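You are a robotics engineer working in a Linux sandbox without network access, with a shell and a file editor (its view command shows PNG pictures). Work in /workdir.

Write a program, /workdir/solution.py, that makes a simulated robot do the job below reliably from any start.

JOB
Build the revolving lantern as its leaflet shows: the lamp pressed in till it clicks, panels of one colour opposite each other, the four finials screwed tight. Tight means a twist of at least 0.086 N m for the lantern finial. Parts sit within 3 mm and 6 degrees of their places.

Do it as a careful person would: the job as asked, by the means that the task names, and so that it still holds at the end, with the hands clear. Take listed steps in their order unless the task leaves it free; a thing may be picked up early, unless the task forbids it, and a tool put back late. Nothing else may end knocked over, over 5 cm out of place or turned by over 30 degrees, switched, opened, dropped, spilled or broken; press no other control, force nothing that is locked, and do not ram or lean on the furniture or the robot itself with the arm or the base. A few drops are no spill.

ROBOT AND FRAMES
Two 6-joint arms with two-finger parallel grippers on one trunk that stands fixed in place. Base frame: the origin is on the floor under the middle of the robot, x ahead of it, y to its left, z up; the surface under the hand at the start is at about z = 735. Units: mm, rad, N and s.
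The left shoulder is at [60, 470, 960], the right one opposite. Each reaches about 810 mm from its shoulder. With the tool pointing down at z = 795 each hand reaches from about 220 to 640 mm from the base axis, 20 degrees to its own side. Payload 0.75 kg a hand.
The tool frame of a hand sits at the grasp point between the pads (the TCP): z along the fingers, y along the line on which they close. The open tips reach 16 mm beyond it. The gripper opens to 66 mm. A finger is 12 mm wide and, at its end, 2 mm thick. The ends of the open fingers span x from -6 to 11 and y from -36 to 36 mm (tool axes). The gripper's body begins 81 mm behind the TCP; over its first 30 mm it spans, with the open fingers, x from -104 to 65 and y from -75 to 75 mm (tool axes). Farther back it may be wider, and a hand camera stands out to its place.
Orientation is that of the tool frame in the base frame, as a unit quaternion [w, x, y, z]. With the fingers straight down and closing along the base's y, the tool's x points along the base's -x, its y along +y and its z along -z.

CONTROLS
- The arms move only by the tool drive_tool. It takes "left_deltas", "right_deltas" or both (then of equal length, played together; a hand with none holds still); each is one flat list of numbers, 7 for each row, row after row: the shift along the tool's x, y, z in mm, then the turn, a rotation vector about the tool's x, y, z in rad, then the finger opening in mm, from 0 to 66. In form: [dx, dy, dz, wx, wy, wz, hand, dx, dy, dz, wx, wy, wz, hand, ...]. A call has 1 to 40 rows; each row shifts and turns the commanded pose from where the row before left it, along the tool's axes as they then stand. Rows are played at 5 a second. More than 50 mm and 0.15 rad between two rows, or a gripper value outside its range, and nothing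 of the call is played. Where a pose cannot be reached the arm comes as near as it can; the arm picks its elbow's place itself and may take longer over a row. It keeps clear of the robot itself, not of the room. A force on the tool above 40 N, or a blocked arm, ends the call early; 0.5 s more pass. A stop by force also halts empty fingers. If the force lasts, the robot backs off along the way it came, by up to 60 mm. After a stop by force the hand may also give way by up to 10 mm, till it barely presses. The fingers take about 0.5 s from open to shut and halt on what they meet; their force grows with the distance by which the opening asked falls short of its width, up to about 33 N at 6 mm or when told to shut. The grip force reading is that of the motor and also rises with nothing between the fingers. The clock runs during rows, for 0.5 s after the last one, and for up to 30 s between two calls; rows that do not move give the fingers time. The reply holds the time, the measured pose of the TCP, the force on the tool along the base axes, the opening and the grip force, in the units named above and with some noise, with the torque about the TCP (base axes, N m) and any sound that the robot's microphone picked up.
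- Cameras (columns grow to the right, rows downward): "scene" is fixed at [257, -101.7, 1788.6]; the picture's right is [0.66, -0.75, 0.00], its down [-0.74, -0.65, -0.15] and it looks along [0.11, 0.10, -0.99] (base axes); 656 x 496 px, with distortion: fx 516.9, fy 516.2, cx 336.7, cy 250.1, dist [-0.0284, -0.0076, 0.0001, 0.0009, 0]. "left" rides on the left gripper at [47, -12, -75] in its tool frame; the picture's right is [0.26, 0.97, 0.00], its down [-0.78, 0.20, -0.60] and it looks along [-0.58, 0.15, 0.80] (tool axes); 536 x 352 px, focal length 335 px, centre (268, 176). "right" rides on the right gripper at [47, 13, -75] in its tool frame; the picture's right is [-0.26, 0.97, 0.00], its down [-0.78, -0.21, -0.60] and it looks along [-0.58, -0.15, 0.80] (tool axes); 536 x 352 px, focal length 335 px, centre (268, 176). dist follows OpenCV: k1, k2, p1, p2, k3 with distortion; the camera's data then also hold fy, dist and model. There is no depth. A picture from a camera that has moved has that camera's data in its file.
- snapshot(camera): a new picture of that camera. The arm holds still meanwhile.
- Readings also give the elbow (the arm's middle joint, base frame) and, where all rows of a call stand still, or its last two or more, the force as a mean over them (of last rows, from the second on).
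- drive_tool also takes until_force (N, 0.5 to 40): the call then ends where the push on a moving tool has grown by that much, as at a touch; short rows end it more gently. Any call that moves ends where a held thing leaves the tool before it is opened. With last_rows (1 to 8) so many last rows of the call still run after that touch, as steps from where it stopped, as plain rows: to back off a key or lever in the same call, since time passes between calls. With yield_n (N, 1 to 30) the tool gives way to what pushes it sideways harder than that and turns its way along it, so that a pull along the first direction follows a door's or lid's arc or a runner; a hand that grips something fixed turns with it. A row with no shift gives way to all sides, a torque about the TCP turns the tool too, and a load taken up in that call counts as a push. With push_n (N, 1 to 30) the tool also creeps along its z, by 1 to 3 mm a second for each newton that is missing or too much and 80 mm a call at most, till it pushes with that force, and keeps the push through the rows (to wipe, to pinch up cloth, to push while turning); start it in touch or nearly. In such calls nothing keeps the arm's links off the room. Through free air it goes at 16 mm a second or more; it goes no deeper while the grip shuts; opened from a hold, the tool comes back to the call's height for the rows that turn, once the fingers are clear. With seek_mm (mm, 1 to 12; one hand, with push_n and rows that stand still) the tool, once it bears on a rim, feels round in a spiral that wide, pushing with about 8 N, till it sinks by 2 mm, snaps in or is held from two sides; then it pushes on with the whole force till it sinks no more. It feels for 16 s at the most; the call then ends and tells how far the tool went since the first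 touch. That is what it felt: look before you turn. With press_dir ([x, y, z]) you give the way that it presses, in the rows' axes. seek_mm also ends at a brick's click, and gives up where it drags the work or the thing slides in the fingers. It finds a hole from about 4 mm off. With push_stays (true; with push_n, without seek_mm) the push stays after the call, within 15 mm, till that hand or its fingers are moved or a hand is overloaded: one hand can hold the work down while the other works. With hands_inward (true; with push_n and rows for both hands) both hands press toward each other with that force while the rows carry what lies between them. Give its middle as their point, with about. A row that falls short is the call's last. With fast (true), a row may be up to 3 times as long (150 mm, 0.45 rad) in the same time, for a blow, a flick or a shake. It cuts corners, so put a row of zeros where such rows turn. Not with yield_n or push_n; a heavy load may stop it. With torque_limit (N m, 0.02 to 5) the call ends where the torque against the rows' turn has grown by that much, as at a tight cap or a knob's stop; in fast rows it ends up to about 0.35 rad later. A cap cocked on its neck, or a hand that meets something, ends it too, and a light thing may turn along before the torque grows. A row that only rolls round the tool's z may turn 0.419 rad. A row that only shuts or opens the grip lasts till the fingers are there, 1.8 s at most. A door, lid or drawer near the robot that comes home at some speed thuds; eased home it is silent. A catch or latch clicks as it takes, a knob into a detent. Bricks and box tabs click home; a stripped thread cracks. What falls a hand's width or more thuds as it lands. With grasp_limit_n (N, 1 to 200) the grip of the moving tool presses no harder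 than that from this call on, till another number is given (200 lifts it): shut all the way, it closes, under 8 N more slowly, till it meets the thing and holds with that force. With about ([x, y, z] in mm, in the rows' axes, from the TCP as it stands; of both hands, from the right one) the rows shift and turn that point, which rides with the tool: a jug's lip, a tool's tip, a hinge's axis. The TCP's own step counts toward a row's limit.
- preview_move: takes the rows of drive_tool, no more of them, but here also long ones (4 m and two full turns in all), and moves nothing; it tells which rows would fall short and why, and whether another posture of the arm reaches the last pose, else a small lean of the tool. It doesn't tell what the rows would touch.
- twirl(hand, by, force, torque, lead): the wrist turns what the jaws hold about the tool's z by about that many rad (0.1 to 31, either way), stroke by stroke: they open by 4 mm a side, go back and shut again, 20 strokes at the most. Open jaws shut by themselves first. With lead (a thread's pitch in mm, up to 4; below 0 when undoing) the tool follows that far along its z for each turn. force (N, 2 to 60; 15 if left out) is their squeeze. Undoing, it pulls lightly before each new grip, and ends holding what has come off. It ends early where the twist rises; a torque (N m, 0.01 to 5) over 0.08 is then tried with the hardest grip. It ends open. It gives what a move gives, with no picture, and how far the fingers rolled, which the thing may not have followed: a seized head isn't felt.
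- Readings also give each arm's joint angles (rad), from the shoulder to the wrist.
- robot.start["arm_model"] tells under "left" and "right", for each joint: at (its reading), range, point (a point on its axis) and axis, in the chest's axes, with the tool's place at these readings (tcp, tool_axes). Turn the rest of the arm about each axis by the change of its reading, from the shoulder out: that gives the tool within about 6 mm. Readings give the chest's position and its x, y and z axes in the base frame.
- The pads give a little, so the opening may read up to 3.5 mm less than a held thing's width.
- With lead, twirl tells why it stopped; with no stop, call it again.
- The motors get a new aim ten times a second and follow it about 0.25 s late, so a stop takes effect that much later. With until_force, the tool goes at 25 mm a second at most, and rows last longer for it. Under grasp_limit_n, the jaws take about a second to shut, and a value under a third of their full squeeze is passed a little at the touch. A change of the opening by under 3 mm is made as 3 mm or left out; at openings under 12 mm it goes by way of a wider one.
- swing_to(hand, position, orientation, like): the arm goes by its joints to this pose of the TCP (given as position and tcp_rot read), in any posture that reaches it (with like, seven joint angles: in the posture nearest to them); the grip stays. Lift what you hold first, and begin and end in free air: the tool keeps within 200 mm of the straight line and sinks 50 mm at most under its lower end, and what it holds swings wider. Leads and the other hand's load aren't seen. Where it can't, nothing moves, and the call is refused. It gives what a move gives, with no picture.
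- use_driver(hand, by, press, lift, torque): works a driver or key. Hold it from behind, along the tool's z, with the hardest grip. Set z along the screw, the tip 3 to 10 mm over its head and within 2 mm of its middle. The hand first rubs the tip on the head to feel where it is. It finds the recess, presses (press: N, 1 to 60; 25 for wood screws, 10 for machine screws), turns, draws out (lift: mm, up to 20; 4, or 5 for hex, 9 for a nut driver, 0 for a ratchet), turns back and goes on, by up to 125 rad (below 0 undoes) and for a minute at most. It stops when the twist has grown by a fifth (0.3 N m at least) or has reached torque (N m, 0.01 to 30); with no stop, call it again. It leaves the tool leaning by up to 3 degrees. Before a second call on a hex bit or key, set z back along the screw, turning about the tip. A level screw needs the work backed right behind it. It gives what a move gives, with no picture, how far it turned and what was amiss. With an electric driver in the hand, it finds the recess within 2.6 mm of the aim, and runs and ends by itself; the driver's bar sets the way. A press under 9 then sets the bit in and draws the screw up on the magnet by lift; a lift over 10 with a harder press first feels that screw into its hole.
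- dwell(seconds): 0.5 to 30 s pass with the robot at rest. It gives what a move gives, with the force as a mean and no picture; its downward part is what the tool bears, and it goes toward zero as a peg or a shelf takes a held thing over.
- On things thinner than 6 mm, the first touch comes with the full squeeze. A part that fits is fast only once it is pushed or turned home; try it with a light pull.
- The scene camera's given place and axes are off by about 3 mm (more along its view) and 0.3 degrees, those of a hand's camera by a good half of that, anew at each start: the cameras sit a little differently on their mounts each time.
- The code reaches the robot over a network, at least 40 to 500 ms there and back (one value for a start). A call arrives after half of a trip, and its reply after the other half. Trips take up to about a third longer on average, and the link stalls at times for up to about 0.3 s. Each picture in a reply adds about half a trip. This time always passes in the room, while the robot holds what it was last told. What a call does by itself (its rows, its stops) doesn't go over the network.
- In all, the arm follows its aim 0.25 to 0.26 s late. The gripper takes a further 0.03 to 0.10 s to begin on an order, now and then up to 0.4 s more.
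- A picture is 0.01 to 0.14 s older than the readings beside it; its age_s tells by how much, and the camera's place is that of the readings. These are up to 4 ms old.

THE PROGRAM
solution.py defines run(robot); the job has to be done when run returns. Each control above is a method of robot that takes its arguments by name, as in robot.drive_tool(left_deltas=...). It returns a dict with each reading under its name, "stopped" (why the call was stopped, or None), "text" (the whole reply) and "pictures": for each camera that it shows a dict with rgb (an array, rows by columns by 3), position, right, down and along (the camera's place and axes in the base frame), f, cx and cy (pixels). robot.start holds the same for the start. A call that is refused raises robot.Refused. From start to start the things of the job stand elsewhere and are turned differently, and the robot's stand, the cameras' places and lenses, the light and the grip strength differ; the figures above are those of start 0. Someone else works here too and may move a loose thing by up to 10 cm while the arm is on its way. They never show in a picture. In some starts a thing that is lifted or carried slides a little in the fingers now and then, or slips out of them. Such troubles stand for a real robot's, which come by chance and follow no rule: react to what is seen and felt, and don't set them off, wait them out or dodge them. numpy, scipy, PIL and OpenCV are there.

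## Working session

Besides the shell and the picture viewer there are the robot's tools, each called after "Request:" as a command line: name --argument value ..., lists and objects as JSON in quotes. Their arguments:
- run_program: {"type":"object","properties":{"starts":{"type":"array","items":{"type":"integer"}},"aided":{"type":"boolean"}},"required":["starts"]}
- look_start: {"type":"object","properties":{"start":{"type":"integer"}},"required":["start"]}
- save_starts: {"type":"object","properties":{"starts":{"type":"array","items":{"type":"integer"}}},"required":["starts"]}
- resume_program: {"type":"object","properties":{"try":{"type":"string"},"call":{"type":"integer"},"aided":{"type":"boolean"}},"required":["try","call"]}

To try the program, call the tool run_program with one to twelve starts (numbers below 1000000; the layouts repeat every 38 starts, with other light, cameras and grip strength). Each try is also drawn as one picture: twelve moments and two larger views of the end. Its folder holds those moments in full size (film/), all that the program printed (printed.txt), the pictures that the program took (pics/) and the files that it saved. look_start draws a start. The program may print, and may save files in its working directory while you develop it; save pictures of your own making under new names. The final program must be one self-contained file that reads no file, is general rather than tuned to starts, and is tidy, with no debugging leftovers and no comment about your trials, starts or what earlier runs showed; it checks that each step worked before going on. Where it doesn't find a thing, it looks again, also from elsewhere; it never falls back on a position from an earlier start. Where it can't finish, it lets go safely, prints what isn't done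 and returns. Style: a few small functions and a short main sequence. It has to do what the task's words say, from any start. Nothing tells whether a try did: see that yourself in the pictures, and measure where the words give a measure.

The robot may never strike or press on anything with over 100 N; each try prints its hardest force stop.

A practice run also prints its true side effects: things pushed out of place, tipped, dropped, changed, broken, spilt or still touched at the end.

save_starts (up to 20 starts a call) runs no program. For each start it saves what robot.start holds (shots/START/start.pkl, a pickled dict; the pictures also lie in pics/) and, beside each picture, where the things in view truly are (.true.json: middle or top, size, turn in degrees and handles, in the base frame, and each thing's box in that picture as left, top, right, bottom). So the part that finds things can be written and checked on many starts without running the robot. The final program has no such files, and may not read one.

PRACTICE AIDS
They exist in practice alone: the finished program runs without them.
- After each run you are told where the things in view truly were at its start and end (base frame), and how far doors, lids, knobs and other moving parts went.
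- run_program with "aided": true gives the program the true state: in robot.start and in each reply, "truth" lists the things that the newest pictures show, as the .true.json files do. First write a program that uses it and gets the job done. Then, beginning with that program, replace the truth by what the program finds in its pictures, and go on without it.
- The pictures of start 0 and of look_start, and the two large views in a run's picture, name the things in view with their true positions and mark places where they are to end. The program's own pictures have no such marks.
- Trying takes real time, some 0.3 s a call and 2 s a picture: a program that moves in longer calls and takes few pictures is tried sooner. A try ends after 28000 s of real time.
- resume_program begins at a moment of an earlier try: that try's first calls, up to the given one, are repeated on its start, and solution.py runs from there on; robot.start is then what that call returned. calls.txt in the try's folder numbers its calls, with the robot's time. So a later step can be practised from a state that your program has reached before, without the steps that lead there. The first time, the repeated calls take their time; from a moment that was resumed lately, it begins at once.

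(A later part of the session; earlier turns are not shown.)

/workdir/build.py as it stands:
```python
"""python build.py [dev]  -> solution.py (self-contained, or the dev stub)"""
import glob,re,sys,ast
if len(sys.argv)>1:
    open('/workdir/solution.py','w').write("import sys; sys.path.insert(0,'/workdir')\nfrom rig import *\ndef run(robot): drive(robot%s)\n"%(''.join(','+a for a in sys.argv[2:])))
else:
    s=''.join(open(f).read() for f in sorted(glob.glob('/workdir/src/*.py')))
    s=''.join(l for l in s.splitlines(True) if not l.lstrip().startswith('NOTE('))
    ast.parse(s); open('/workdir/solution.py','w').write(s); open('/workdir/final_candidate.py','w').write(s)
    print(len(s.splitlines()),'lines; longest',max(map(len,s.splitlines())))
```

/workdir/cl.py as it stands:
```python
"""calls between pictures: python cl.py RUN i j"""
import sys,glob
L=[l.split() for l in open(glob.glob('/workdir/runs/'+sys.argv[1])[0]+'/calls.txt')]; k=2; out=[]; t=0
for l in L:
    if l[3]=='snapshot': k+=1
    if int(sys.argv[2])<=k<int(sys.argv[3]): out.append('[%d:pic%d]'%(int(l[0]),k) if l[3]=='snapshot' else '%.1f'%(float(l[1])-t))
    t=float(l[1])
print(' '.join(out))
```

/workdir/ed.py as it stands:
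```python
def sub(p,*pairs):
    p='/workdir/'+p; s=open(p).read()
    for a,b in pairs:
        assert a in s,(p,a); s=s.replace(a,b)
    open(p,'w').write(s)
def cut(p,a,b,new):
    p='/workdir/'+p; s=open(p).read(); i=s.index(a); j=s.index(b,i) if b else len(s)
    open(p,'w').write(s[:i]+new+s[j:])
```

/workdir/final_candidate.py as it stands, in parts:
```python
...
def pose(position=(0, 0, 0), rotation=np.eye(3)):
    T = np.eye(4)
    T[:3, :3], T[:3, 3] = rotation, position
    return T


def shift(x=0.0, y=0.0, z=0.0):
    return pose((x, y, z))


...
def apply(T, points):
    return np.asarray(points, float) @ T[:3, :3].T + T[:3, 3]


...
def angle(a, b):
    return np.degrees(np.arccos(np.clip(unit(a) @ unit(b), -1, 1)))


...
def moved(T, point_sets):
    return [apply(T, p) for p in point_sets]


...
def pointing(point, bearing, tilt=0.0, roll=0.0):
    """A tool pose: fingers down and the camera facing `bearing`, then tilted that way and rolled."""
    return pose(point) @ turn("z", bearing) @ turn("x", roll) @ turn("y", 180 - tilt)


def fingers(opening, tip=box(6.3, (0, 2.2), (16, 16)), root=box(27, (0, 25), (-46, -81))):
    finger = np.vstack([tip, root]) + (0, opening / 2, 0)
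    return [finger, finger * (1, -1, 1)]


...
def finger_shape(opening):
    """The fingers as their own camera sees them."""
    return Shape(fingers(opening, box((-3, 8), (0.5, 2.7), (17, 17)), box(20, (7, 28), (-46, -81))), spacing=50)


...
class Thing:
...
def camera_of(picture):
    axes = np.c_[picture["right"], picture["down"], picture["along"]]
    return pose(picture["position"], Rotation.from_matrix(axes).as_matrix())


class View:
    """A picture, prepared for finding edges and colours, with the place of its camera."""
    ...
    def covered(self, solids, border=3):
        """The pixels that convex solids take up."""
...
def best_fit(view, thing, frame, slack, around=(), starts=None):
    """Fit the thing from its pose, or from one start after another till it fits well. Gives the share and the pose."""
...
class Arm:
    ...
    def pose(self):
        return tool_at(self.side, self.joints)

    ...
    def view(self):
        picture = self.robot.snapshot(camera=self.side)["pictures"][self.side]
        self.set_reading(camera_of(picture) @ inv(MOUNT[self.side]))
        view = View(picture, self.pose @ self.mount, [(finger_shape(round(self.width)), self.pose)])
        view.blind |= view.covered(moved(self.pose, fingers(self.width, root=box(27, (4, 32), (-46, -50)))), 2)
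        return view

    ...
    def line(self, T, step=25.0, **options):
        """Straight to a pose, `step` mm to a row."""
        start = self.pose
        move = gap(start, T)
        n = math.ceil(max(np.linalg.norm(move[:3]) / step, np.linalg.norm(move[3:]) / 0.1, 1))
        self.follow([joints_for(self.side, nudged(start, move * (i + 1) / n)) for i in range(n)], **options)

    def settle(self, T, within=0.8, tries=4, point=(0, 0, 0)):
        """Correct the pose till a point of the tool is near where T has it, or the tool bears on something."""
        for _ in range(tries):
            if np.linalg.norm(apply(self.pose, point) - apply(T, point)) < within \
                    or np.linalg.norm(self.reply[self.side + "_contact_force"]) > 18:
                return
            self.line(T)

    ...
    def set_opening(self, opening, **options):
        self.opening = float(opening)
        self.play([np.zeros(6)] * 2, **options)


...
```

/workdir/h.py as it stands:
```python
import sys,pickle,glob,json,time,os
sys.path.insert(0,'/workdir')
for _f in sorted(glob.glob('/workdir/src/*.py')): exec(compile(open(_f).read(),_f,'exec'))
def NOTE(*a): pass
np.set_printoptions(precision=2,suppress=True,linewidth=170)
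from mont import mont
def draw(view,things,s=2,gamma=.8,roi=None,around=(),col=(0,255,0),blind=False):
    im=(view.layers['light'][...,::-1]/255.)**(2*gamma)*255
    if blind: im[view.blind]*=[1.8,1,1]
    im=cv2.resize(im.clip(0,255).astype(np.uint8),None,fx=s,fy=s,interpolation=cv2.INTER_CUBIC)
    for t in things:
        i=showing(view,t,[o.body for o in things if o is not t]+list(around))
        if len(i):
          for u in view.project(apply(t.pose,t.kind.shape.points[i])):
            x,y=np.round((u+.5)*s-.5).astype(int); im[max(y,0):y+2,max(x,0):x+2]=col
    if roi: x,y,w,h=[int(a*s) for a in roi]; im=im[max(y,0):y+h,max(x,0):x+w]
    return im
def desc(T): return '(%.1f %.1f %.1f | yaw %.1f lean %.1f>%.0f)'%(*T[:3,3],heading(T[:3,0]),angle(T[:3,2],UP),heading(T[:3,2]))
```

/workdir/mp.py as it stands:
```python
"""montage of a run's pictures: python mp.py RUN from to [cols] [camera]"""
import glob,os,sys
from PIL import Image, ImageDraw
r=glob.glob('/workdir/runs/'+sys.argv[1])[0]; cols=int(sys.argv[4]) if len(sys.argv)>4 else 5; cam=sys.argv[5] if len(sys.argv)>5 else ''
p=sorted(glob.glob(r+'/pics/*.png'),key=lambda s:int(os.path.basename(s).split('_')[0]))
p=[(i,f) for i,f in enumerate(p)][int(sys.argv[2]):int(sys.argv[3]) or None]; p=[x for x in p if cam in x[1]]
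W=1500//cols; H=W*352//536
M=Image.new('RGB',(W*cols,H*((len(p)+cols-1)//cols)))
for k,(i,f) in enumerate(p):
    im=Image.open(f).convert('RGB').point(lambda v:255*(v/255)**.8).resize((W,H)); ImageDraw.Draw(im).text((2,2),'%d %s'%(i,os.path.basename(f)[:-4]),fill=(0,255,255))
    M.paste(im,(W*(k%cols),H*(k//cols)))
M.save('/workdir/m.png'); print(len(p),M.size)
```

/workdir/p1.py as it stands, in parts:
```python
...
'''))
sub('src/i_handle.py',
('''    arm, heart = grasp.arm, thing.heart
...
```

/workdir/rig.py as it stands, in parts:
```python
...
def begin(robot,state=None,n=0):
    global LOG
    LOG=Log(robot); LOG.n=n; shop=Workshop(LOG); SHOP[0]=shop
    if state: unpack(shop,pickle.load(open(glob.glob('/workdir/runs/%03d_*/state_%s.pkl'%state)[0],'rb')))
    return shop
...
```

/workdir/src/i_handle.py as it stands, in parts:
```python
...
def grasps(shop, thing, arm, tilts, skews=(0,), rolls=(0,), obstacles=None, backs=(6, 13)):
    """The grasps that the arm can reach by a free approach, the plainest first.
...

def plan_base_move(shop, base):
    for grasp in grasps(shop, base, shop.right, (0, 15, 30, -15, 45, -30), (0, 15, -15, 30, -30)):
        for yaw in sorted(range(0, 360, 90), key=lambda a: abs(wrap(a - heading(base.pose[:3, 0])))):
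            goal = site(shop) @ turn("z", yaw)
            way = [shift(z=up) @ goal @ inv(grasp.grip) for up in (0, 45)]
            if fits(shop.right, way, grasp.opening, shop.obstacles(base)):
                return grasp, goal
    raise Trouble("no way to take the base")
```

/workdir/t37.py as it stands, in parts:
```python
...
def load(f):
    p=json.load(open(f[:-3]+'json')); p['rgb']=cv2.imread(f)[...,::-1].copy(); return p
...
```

View /workdir/m.png

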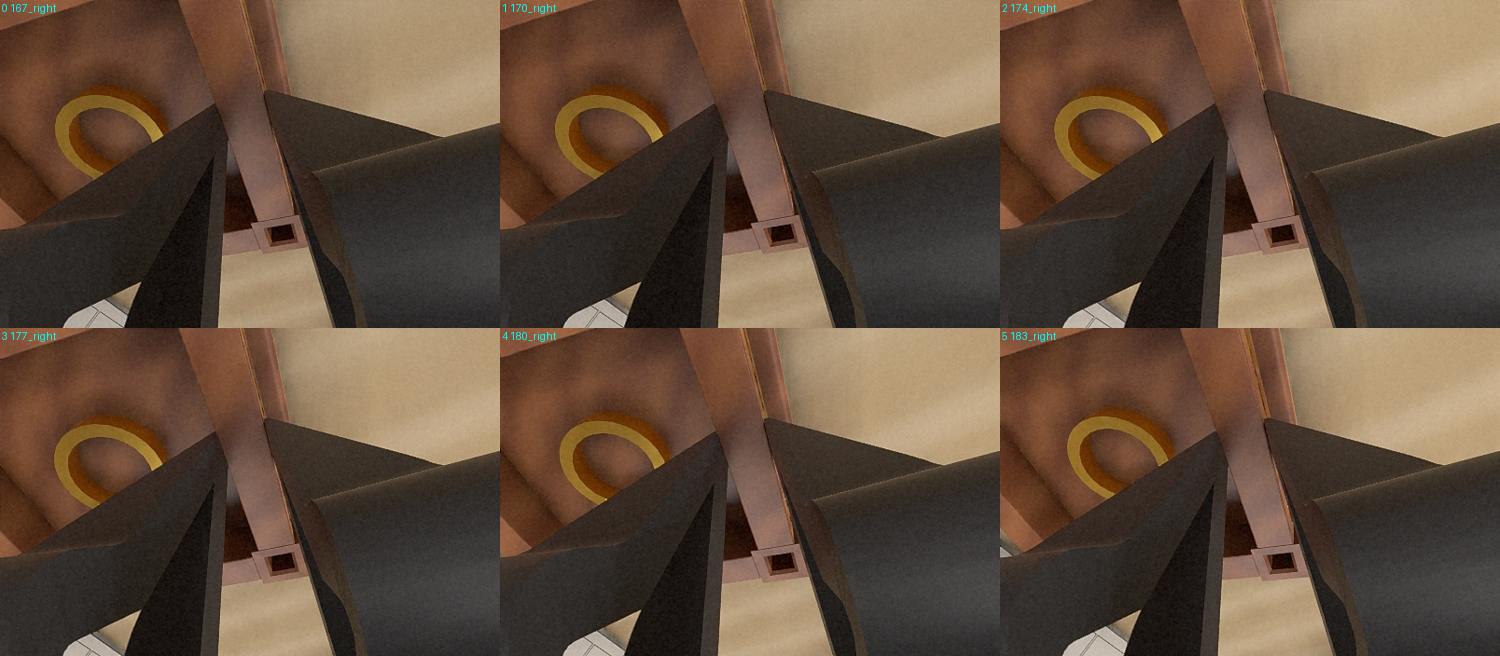

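```bash
cd /workdir && cat > t48.py <<'E'
from t37 import *
P=sorted(glob.glob('runs/043_start71/pics/*right.png'))
T=None
for f in P:
    p=load(f); tool=camera_of(p)@inv(MOUNT['right']); v=View(p,camera_of(p),[(finger_shape(14),tool)])
    v.blind|=v.covered(moved(tool,fingers(14,root=box(27,(4,32),(-46,-50)))),2)
    if T is None:
        starts=[tool@inv(pointing((0,50,z),b))for z in (35,39,43) for b in (0,180)]
    else: starts=[tool@T]
    res=[best_fit(v,Thing(BASE,s),tool,(4,2,4,3,3,3)) for s in starts]
    fo,B=max(res,key=lambda r:r[0]); T=inv(tool)@B
    print(f[-13:],round(fo,2),'tip in base',apply(inv(T),(0,0,16)).round(1),'lean',round(angle(T[:3,2],-UP),1))
E
python t48.py
```

```text
167_right.png 0.83 tip in base [ 1.  50.4 21.7] lean 0.3
170_right.png 0.85 tip in base [ 1.1 50.4 21.7] lean 0.2
174_right.png 0.83 tip in base [ 1.  50.4 21.9] lean 1.1
177_right.png 0.83 tip in base [ 0.9 50.5 22. ] lean 1.7
180_right.png 0.81 tip in base [ 0.9 50.1 22.3] lean 1.9
183_right.png 0.84 tip in base [ 1.  49.7 22.6] lean 4.9
```

```bash
cd /workdir; cat > solution.py <<'E'
import sys; sys.path.insert(0,'/workdir')
from rig import *
def run(robot):
    shop=begin(robot); a=shop.right
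    a.set_opening(27); T=a.pose@shift(z=5); a.line(T,step=8); a.settle(T,1.3,3); a.set_opening(0)
    def show(): r=a.reply; print(desc(a.pose),r['right_grip_width'],r['right_gripper_force'],r['right_contact_force'],r.get('heard'),r['stopped']); a.view()
    show(); a.line(a.pose@shift(z=-70),step=15); show()
    for d in (-1,1,-1):
        a.line(shift(150*d,20*d)@a.pose,step=36); show()
    robot.dwell(seconds=10); show()
E
python cl.py 042_start62 128 185
```

```text
[468:pic128] 5.5 [470:pic129] 1.3 1.6 1.3 1.4 1.3 5.7 3.4 [478:pic130] [479:pic131] 2.2 [481:pic132] [482:pic133] 1.7 1.6 [485:pic134] [486:pic135] 1.9 0.9 1.4 1.4 [491:pic136] 7.3 [493:pic137] 1.4 1.5 1.1 0.9 1.0 2.5 0.9 1.6 1.1 4.3 9.1 5.8 3.3 [507:pic138] 3.9 [509:pic139] 1.3 1.6 0.9 0.9 1.0 1.4 1.3 1.4 2.3 5.5 [520:pic140] [521:pic141] 2.1 [523:pic142] [524:pic143] 1.6 1.1 [527:pic144] [528:pic145] 1.6 1.0 1.3 [532:pic146] [533:pic147] 4.0 1.1 1.3 1.4 [538:pic148] 7.2 [540:pic149] 1.5 1.5 2.4 0.9 1.8 1.2 2.8 9.1 4.3 3.2 [551:pic150] 4.0 [553:pic151] 1.3 1.5 1.0 1.3 1.4 1.3 8.8 4.6 4.5 [563:pic152] [564:pic153] 4.1 [566:pic154] [567:pic155] 3.3 0.9 1.2 [571:pic156] [572:pic157] 3.4 1.6 [575:pic158] [576:pic159] 4.0 0.9 1.3 1.4 [581:pic160] 7.3 [583:pic161] 1.3 1.5 0.9 0.9 1.0 2.3 0.9 1.5 1.3 3.5 9.0 4.8 3.2 [597:pic162] 4.8 [599:pic163] 7.5 4.1 [602:pic164] 7.6 3.7 [605:pic165] 7.1 6.3 [608:pic166] 12.7 4.2 2.6 [612:pic167] 4.0 [614:pic168] 1.2 1.6 1.1 1.4 1.3 2.8 7.1 [622:pic169] [623:pic170] 1.9 [625:pic171] [626:pic172] 1.6 0.9 1.3 [630:pic173] [631:pic174] 2.1 [633:pic175] [634:pic176] 3.9 0.9 1.4 1.3 [639:pic177] 8.1 [641:pic178] 1.2 1.5 0.9 2.4 0.9 1.6 1.1 4.3 2.8 5.5 [652:pic179] 3.9 [654:pic180] 1.3 1.5 0.9 0.9 1.1 1.4 1.4 1.3 2.4 4.5 [665:pic181] [666:pic182] 1.9 [668:pic183] [669:pic184] 1.7
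```

Request:
resume_program --try "042_start71" --call 137

```text
start 71: the program ran to its end; ended at 286 s after 17 calls; force stops 0; side effects: lantern base is still touched; picture: runs/044_start71/film.png
truly, at the start (base frame, mm): lantern base middle [606.0, -191.0, 759.0], turned 81.0 degrees; lantern drum middle [323.0, -160.0, 775.0], turned -148.0 degrees; lantern post middle [360.0, 152.0, 815.0], turned -89.0 degrees; lantern post middle [361.0, 102.0, 815.0], turned -89.0 degrees; lantern post middle [361.0, 52.0, 815.0], turned -89.0 degrees; lantern post middle [362.0, 2.0, 815.0], turned -89.0 degrees; red lantern panel middle [464.0, 93.0, 795.0], turned -89.0 degrees; yellow lantern panel middle [560.0, 95.0, 795.0], turned -89.0 degrees; red lantern panel middle [512.0, 94.0, 795.0], turned -89.0 degrees; yellow lantern panel middle [608.0, 95.0, 795.0], turned -89.0 degrees; lantern roof middle [463.0, -383.0, 759.0], turned -140.0 degrees; spindle lamp middle [299.0, -56.0, 758.0], turned 74.0 degrees; lantern finial middle [427.0, -141.0, 753.0], turned -6.0 degrees; lantern finial middle [364.0, -61.0, 753.0], turned 5.0 degrees; lantern finial middle [309.0, -308.0, 753.0], turned -21.0 degrees; lantern finial middle [301.0, -269.0, 753.0], turned 93.0 degrees
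truly, at the end (base frame, mm): lantern base middle [445.0, -225.0, 806.0], turned 81.0 degrees; lantern drum middle [425.0, -567.0, 766.0], turned -152.0 degrees; lantern post middle [360.0, 152.0, 815.0], turned -89.0 degrees; lantern post middle [361.0, 102.0, 815.0], turned -89.0 degrees; lantern post middle [361.0, 52.0, 815.0], turned -89.0 degrees; lantern post middle [362.0, 2.0, 815.0], turned -89.0 degrees; red lantern panel middle [464.0, 93.0, 795.0], turned -89.0 degrees; yellow lantern panel middle [560.0, 95.0, 795.0], turned -89.0 degrees; red lantern panel middle [512.0, 94.0, 795.0], turned -89.0 degrees; yellow lantern panel middle [608.0, 95.0, 795.0], turned -89.0 degrees; lantern roof middle [464.0, -382.0, 759.0], turned -139.0 degrees; spindle lamp middle [302.0, -56.0, 758.0], turned -7.0 degrees; lantern finial middle [402.0, -639.0, 747.0], turned -136.0 degrees; lantern finial middle [368.0, -63.0, 753.0], turned -31.0 degrees; lantern finial middle [309.0, -312.0, 753.0], turned -85.0 degrees; lantern finial middle [421.0, -492.0, 747.0], turned -67.0 degrees
(558.3 -174.1 782.4 | yaw -98.7 lean 175.2>28) 13.8 23.0 [8.1, 3.8, -0.1] None None
(548.4 -179.6 837.8 | yaw -98.8 lean 176.8>28) 13.8 23.1 [1.8, 2.2, -9.1] None None
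(398.3 -201.5 833.0 | yaw -98.5 lean 177.5>27) 13.8 23.3 [6.6, 4.6, -8.4] None None
(545.8 -187.1 831.1 | yaw -99.0 lean 177.7>38) 13.8 23.3 [-10.4, -5.6, -4.7] None None
(395.8 -205.6 829.1 | yaw -98.7 lean 177.9>41) 13.8 23.1 [5.8, 5.2, -8.5] None None
(395.6 -206.4 829.5 | yaw -98.8 lean 177.7>41) 13.8 23.1 [5.8, 5.2, -8.5] None None
```

```bash
cd /workdir && sed -i 's/043_start71/044_start71/; s/(35,39,43)/(30,34,38)/' t48.py && python t48.py
```

```text
174_right.png 0.83 tip in base [ 1.9 50.4 15.4] lean 0.3
176_right.png 0.79 tip in base [ 1.8 50.2 15.2] lean 0.5
178_right.png 0.81 tip in base [ 1.9 50.2 15.3] lean 0.6
180_right.png 0.8 tip in base [ 1.8 50.2 15.3] lean 0.6
183_right.png 0.81 tip in base [ 1.9 50.2 15.3] lean 0.6
185_right.png 0.83 tip in base [ 1.9 50.2 15.2] lean 0.7
```

```bash
cd /workdir && python - <<'E'
from ed import *
sub('src/i_handle.py',
('''def plan_base_move(shop, base):
    for grasp in grasps(shop, base, shop.right, (0, 15, 30, -15, 45, -30), (0, 15, -15, 30, -30)):
''','''def plan_base_move(shop, base):
    """A grasp of one wall, as deep as the base's floor allows since the weight pries at it, and the goal."""
    tilts, skews = (0, 15, 30, -15, 45, -30), (0, 15, -15, 30, -30)
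    for grasp in grasps(shop, base, shop.right, tilts, skews, backs=np.arange(8.5, 14)):
'''))
E
python build.py; python mp.py 042_start62 161 170 3
```

```text
1991 lines; longest 120
9 (1500, 984)
```

View /workdir/m.png

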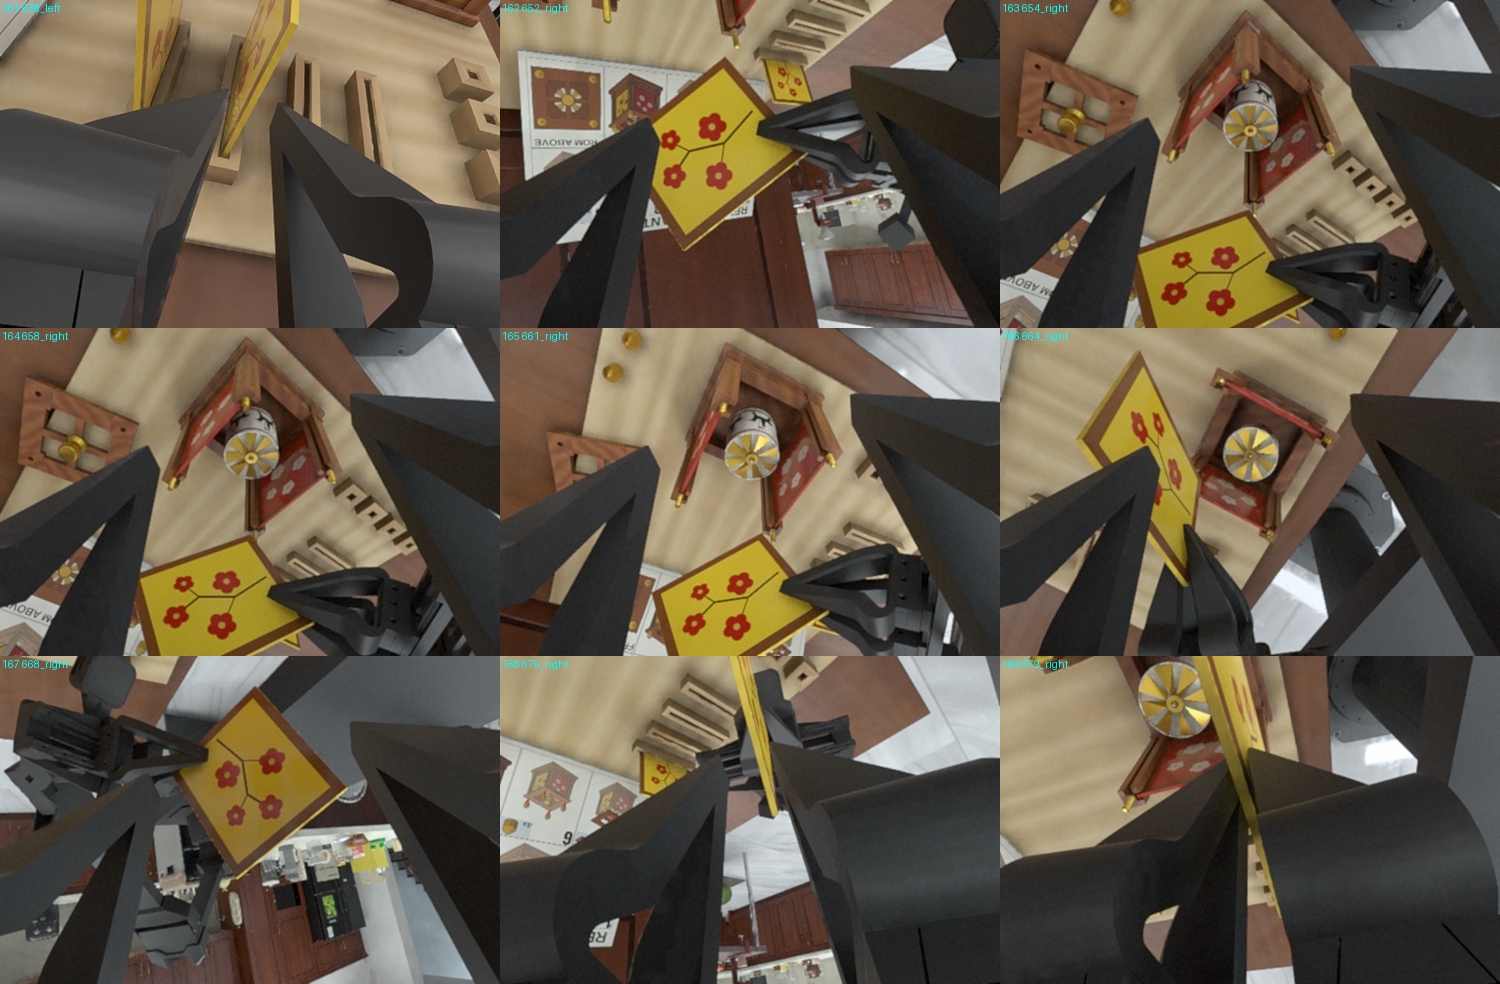

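```bash
cd /workdir; python cl.py 042_start62 17 75 | sed 's/\[[0-9]*:pic/[/g'; echo; python cl.py 042_start62 205 290 | sed 's/\[[0-9]*:pic/[/g; s/ 0\.[0-9]//g; s/ 1\.[0-9]//g'
```

```text
[17] 2.1 [18] 1.2 1.6 0.9 2.2 1.8 2.0 [19] 1.8 1.3 1.4 1.4 2.6 [20] 2.6 [21] 2.5 [22] 1.8 1.6 1.3 1.9 5.3 [23] 1.8 1.3 1.3 1.4 4.1 [24] 4.5 [25] 1.4 1.5 1.0 1.3 1.8 6.6 [26] 1.5 1.1 1.3 1.4 5.1 [27] 4.4 [28] 6.6 [29] 1.3 1.5 1.4 1.8 2.4 [30] 1.6 1.4 1.3 1.4 3.4 [31] 3.3 [32] 2.3 [33] 1.3 1.6 1.3 1.7 5.8 [34] 1.8 1.5 1.3 1.4 5.7 [35] 3.7 [36] 5.4 [37] 1.3 1.6 0.9 1.0 1.3 1.8 4.6 [38] 1.8 1.4 1.3 1.4 4.7 [39] 5.1 [40] 1.4 1.6 0.9 1.3 1.8 3.9 [41] 1.9 1.4 1.3 1.3 1.6 [42] 2.8 [43] 1.3 1.6 1.3 1.7 1.4 [44] 1.9 1.3 1.3 1.4 1.6 [45] 3.1 [46] 1.3 1.5 1.0 1.3 1.8 5.3 [47] 1.8 1.5 1.1 1.4 5.5 [48] 2.8 [49] 3.8 [50] 4.3 [51] 4.1 [52] 5.2 [53] 1.4 1.6 0.9 1.4 1.7 8.8 [54] 1.5 1.3 1.3 1.5 3.6 [55] 4.9 [56] 1.4 1.6 0.9 1.3 1.7 7.7 [57] 1.8 1.3 1.4 1.3 5.7 [58] 6.7 [59] 1.3 1.5 1.0 1.3 1.8 3.2 [60] 1.8 1.3 1.2 1.3 2.5 [61] 3.8 [62] 2.7 [63] 1.4 1.5 1.0 0.9 1.0 1.3 1.8 6.5 [64] 5.0 5.3 [65] 6.3 [66] 2.0 1.3 1.3 1.4 5.4 [67] 9.8 2.5 [68] 1.4 1.5 1.0 1.3 1.8 6.1 [69] 1.9 1.4 1.3 1.4 5.6 [70] 29.7 [71] 1.4 1.5 1.4 1.7 5.3 [72] 1.8 1.3 1.3 1.4 1.5 [73] 3.5 [74] 3.6

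[205] [206] 3.8 3.3 [207] 3.1 3.2 [208] 4.4 3.2 [209] 5.2 3.4 [210] 4.3 3.1 [211] 5.9 3.2 [212] 11.2 3.1 [213] 11.6 3.2 [214] 4.6 [215] 2.3 [216] 5.7 [217] 3.1 [218] 4.4 [219] [220] 2.4 [221] [222] 2.3 [223] [224] 4.6 3.1 [225] 5.2 3.3 [226] 3.9 3.1 [227] 5.1 3.4 [228] 4.4 3.1 [229] 4.4 3.1 [230] 13.2 3.1 [231] 13.2 3.2 [232] 6.1 [233] 4.0 [234] 8.1 [235] 3.1 [236] 4.9 5.5 4.4 [237] [238] 2.4 [239] [240] 2.0 [241] [242] 2.1 3.6 3.4 [243] 2.2 [244] 5.3 [245] 2.6 [246] 5.2 [247] 2.6 [248] 3.9 [249] 5.3 3.8 [250] 5.9 [251] [252] 6.8 [253] 5.6 [254] 5.5 [255] 6.7 [256] 5.0 4.4 [257] [258] 2.5 [259] [260] [261] [262] 3.5 3.2 [263] 4.9 3.1 [264] 5.6 3.1 [265] 4.7 3.4 [266] 3.2 3.1 [267] 4.7 3.4 [268] 12.0 3.1 [269] 2.0 11.9 3.1 [270] 6.1 [271] 2.4 [272] 4.8 [273] 4.0 [274] 3.9 [275] [276] 2.4 [277] [278] [279] [280] [281] [282] [283] [284] 3.8 3.1 [285] 4.5 3.2 [286] 4.7 3.1 [287] 4.7 3.1 [288] 5.2 3.2 [289] 5.1 3.1
```

```bash
cd /workdir && ls && cat src/j_pass.py && python lint.py | grep -v "unused local"; wc -l solution.py; diff old/solution_042.py solution.py
```

```text
__pycache__
build.py
cal6.pkl
cl.py
crop.py
dev.py
e1.py
e2.py
e3.py
e4.py
e5.py
ed.py
final_candidate.py
g1.py
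g10.py
g11.py
g12.py
g2.py
g3.py
g4.py
g5.py
g6.py
g7.py
g8.py
g9.py
h.py
hid.py
last.sh
lint.py
m.png
m037.png
m45.png
mc.py
mem.txt
mont.py
mp.py
o1.txt
o2.txt
old
p1.py
p2.py
p3.py
pics
rig.py
rp.pkl
rp.py
rq.py
rr.py
runs
rv.py
shots
show.py
show2.py
show3.py
solution.py
src
start0
t1.py
t10.py
t11.py
t12.py
t13.py
t14.py
t15.py
t16.py
t17.py
t18.py
t19.py
t2.py
t20.py
t21.py
t22.py
t23.py
t3.out
t3.py
t36.py
t37.py
t38.py
t39.py
t4.py
t40.py
t41.py
t42.py
t43.pkl
t43.py
t44.py
t45.py
t46.py
t47.py
t48.py
t5.py
t6.py
t7.py
t8.py
t9.py
tr.py
v
x1.py
xl.py


# ---------------------------------------------------------------- from the racks to the right hand

MEETINGS = [(400, -130, 975), (340, -130, 975), (420, -180, 975), (330, -60, 975), (330, -60, 950)]
TOP_PLACES = {POST: [(0, 98), (0, 104), (0, 109)], PANEL: [(x, z) for z in (100, 96) for x in (0, 12, -12, 24, -24)]}


def top_grips(shop, kind, seats, places):
    """Poses of a post or a panel in a right hand that holds it by its top and can set it in a seat, the best first."""
    gripper, options = gripper_shape("right", round(kind.width + 13)), []
    yaws = range(0, 360, 90 if kind is POST else 180)
    for (x, z), yaw, tilt in itertools.product(places, yaws, (0, 12, -12, 24, -24)):
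        tools = [shop.base.pose @ seat @ pointing((x, 0, z), yaw, tilt) for seat in seats]
        strains = [strain(q) for q in (shop.right.solve(tool, 0.05) for tool in tools) if q is not None]
        if strains and clearance(gripper, tools[0], [t.body for t in shop.mounted()], 5) > 3:
            options.append((min(strains) + (abs(tilt) + abs(x) + 3 * z) / 20, inv(pointing((x, 0, z), yaw, tilt))))
    return [grip for _, grip in sorted(options, key=lambda o: o[0])]


def meeting(shop, thing, left_grip, right_grip, apart=11, leans=(0,)):
    """A pose of the thing at which both hands can hold it at once, or None."""
    (left, right), opening, options = shop.arms, round(thing.kind.width + 13), []
    grippers = [(gripper_shape("left", opening), inv(left_grip)), (gripper_shape("right", opening), inv(right_grip))]
    if clearance(*grippers[0], grippers[1:]) < apart:
        return None
    for point, yaw, lean in itertools.product(MEETINGS, range(0, 360, 15), leans):
        T = pose(point) @ turn("z", yaw) @ turn("y", lean) @ shift(z=-50)
        qs = [arm.solve(T @ inv(grip) @ shift(z=-back), 0.1 - back / 1000)
              for arm, grip in ((left, left_grip), (right, right_grip)) for back in (0, 70)]
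        if all(q is not None for q in qs):
            options.append((strain(qs[0]) + strain(qs[2]), T, qs[0], qs[2]))
    for _, T, left_joints, right_joints in sorted(options, key=lambda o: o[0])[:8]:
        there = left.bodies(left_joints, opening)[:2]
        if min(clearance(*body, there) for body in right.bodies(right_joints, opening)[:2]) > apart - 1 \
                and all(clearance(*body, shop.obstacles(thing)) > 20 for body in there + [(thing.kind.shape, T)]):
            return T
    return None


def plan_passing(shop, thing, grips):
    """A grasp by the left hand from which the right hand can take the thing with one of the grips.

    Fingers that come at a skew may reach only a little way over the thing, or they would wedge it in its holder.
    """
    obstacles = shop.obstacles(thing)
    tilts = [sign * tilt for tilt in (75, 68, 60, 52, 45) for sign in (-1, 1)]
    for skew in range(0, 33, 4):
        for grasp in grasps(shop, thing, shop.left, tilts, {skew, -skew}):
            beside = apply(grasp.grip, thing.kind.shape.sparse)
            overlap = 16 - beside[np.abs(beside[:, 0]) < 11 - beside[:, 2] / 3, 2].min()
            way = [shift(z=up) @ grasp.tool for up in (15, 30, 45)]
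            if (overlap < 40 or not skew) and fits(shop.left, way, grasp.opening, obstacles) \
                    and any(meeting(shop, thing, grasp.grip, grip) is not None for grip in grips):
                return grasp
    raise NoWay(f"no way to pass the {thing.kind.name} from hand to hand")


def lift_clear(arm, low):
    """Lift from a pose, and pull on as long as what is held comes along. Gives whether it came out of its holder."""
    arm.line(low, trust=0)
    for up in (32, 45):
        arm.line(shift(z=up) @ low, step=8, trust=0)
        risen = gap(low, arm.pose)[2]
        NOTE("lift", gap(low, arm.pose)[:3], arm.reply["left_contact_force"], arm.width, arm.reply["left_gripper_force"])
        if not 5 < risen < 24:
            break
    return risen >= 24


def take_out(shop, thing, grips):
    """The left hand takes the thing by its side, rights it in its holder and lifts it out; rocks it if it sticks.

    A panel is held lightly till it is out, since a hard grip can wedge it.
    """
    if thing.astray:
        shop.locate(thing)
    arm, grasp = shop.left, plan_passing(shop, thing, grips)
    pick(shop, thing, grasp, 10 if thing.kind is PANEL else FULL_SQUEEZE)
    lean = thing.pose[:3, 2] * (1, 1, 0) * (arm.pose[2, 3] - thing.pose[2, 3]) * thing.upright
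    racked, low = thing.pose, pose(-lean) @ arm.pose
    if any(lift_clear(arm, pose(aside) @ low) for aside in [np.zeros(3), *circle(3, 0, 4)]):
        return arm.set_opening(0, grasp_limit_n=FULL_SQUEEZE)
    arm.line(low, trust=0)
    let_go(arm, grasp.opening)
    thing.pose, thing.astray = racked, True
    raise Trouble(f"the {thing.kind.name} sticks in its holder")


def hold_out(shop, thing, grips):
    """The left hand takes the thing to where the right hand can get it with one of the grips."""
    for apart, leans, grip in itertools.product((9, 4), ((0,), (-50, -25, 25, 50)), grips):
        T = meeting(shop, thing, shop.left.grip, grip, apart, leans)
        if T is not None:
            return shop.travel(shop.left, T @ inv(shop.left.grip))
    raise NoWay(f"the hands can't meet at the {thing.kind.name}")


def free_grip(shop, thing, grips, opening):
    """The best of the grips that the right hand can get, as the left hand holds the thing now."""
    there = shop.left.bodies(opening=opening)[:2]
    for apart, grip in itertools.product((6, 3), grips):
        way = [shop.right.solve(thing.pose @ inv(grip) @ shift(z=-back), 0.02) for back in (0, 60)]
        if all(q is not None and shop.room(shop.right, q, there, opening) > apart for q in way):
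            return grip
    raise Trouble(f"the {thing.kind.name} has moved in the left hand")


def pass_over(shop, thing, seats):
    """The left hand gives the thing to the right hand, which looks how it hangs and takes it by its top.

    The grips high up and off the middle are kept for a thing that has slid in the left hand.
    """
    (left, right), opening, places = shop.arms, thing.kind.width + 13, TOP_PLACES[thing.kind]
    if left.held is not thing:
        take_out(shop, thing, top_grips(shop, thing.kind, seats, places[:1]))
    grips = top_grips(shop, thing.kind, seats, places)
    hold_out(shop, thing, grips)
    across = heading(left.pose[:3, 1])
    shop.aim_across(right, thing.heart, (across, across + 180), left.bodies())
    if not left.check_grip(right.view(), (3, 2, 3, 1.5, 4, 1.5), left.bodies()[:1]):
        raise Trouble(f"the {thing.kind.name} doesn't show in the left hand")
    grip = free_grip(shop, thing, grips, opening)
    NOTE("top grip", inv(grip)[:3, 3], round(angle(grip[:3, 2], -UP)))
    shop.travel(right, thing.pose @ inv(grip) @ shift(z=-60), opening, rest=1)
    _, thing.pose = best_fit(right.view(), thing, left.pose, (1, 2.5, 1, 1, 0.5, 1), left.bodies()[:1])
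    NOTE("fine", gap(np.eye(4), inv(left.pose) @ thing.pose @ inv(left.grip)))
    left.hold(thing)
    reach_and_close(right, thing, thing.pose @ inv(grip), thing.kind.width, 1)
    right.hold(thing)
    let_go(left, opening + 8)
unused globals {'run'}
unused methods []
long lines []
1991 solution.py
1435c1435,1437
<     for grasp in grasps(shop, base, shop.right, (0, 15, 30, -15, 45, -30), (0, 15, -15, 30, -30)):
---
>     """A grasp of one wall, as deep as the base's floor allows since the weight pries at it, and the goal."""
>     tilts, skews = (0, 15, 30, -15, 45, -30), (0, 15, -15, 30, -30)
>     for grasp in grasps(shop, base, shop.right, tilts, skews, backs=np.arange(8.5, 14)):
```

```bash
cd /workdir && grep -n "whim" src/*.py; ls src; wc -l src/*
```

```text
src/g_world.py:20:    def whim(self):
src/g_world.py:152:                options.append((away + further / 50 + low + 2 * self.whim(), arm, q, eye))
src/g_world.py:168:                options.append((amiss / 20 + strain(q) + distance / 50 + self.whim(), q))
src/h_survey.py:28:    chosen = [min(options, key=lambda q: np.abs(q[3::2]).sum() + shop.whim())]
src/i_handle.py:44:                effort = cost + abs(skew) / 20 + abs(tilt) / 45 + abs(roll) / 12 + strain(q) + shop.whim()
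a_geom.py
b_shape.py
c_kin.py
d_parts.py
e_view.py
f_arm.py
g_world.py
h_survey.py
i_handle.py
j_pass.py
k_fit.py
l_screw.py
m_main.py
   71 src/a_geom.py
  103 src/b_shape.py
   88 src/c_kin.py
  135 src/d_parts.py
  243 src/e_view.py
  166 src/f_arm.py
  234 src/g_world.py
  129 src/h_survey.py
  277 src/i_handle.py
  131 src/j_pass.py
  167 src/k_fit.py
   90 src/l_screw.py
  171 src/m_main.py
 2005 total
```

```bash
cd /workdir && python mp.py 042_start62 241 257 4; grep -n -i "finial\|no free\|stud" runs/042_start62/printed.txt 2>/dev/null | head -30; ls runs | tail -20
```

```text
16 (1500, 984)
1:trouble: the finial has turned in the hand
3:trouble: no free way for the left arm
4:trouble: no free way for the left arm
5:trouble: no free way for the left arm
6:trouble: the finial doesn't show between the fingers
7:trouble: the finial didn't stay on its stud
039_start93
040_start40
041_start40
041_start58
041_start91
041_start93
042_start60
042_start61
042_start62
042_start63
042_start64
042_start65
042_start66
042_start67
042_start68
042_start69
042_start71
042_start75
043_start71
044_start71
```

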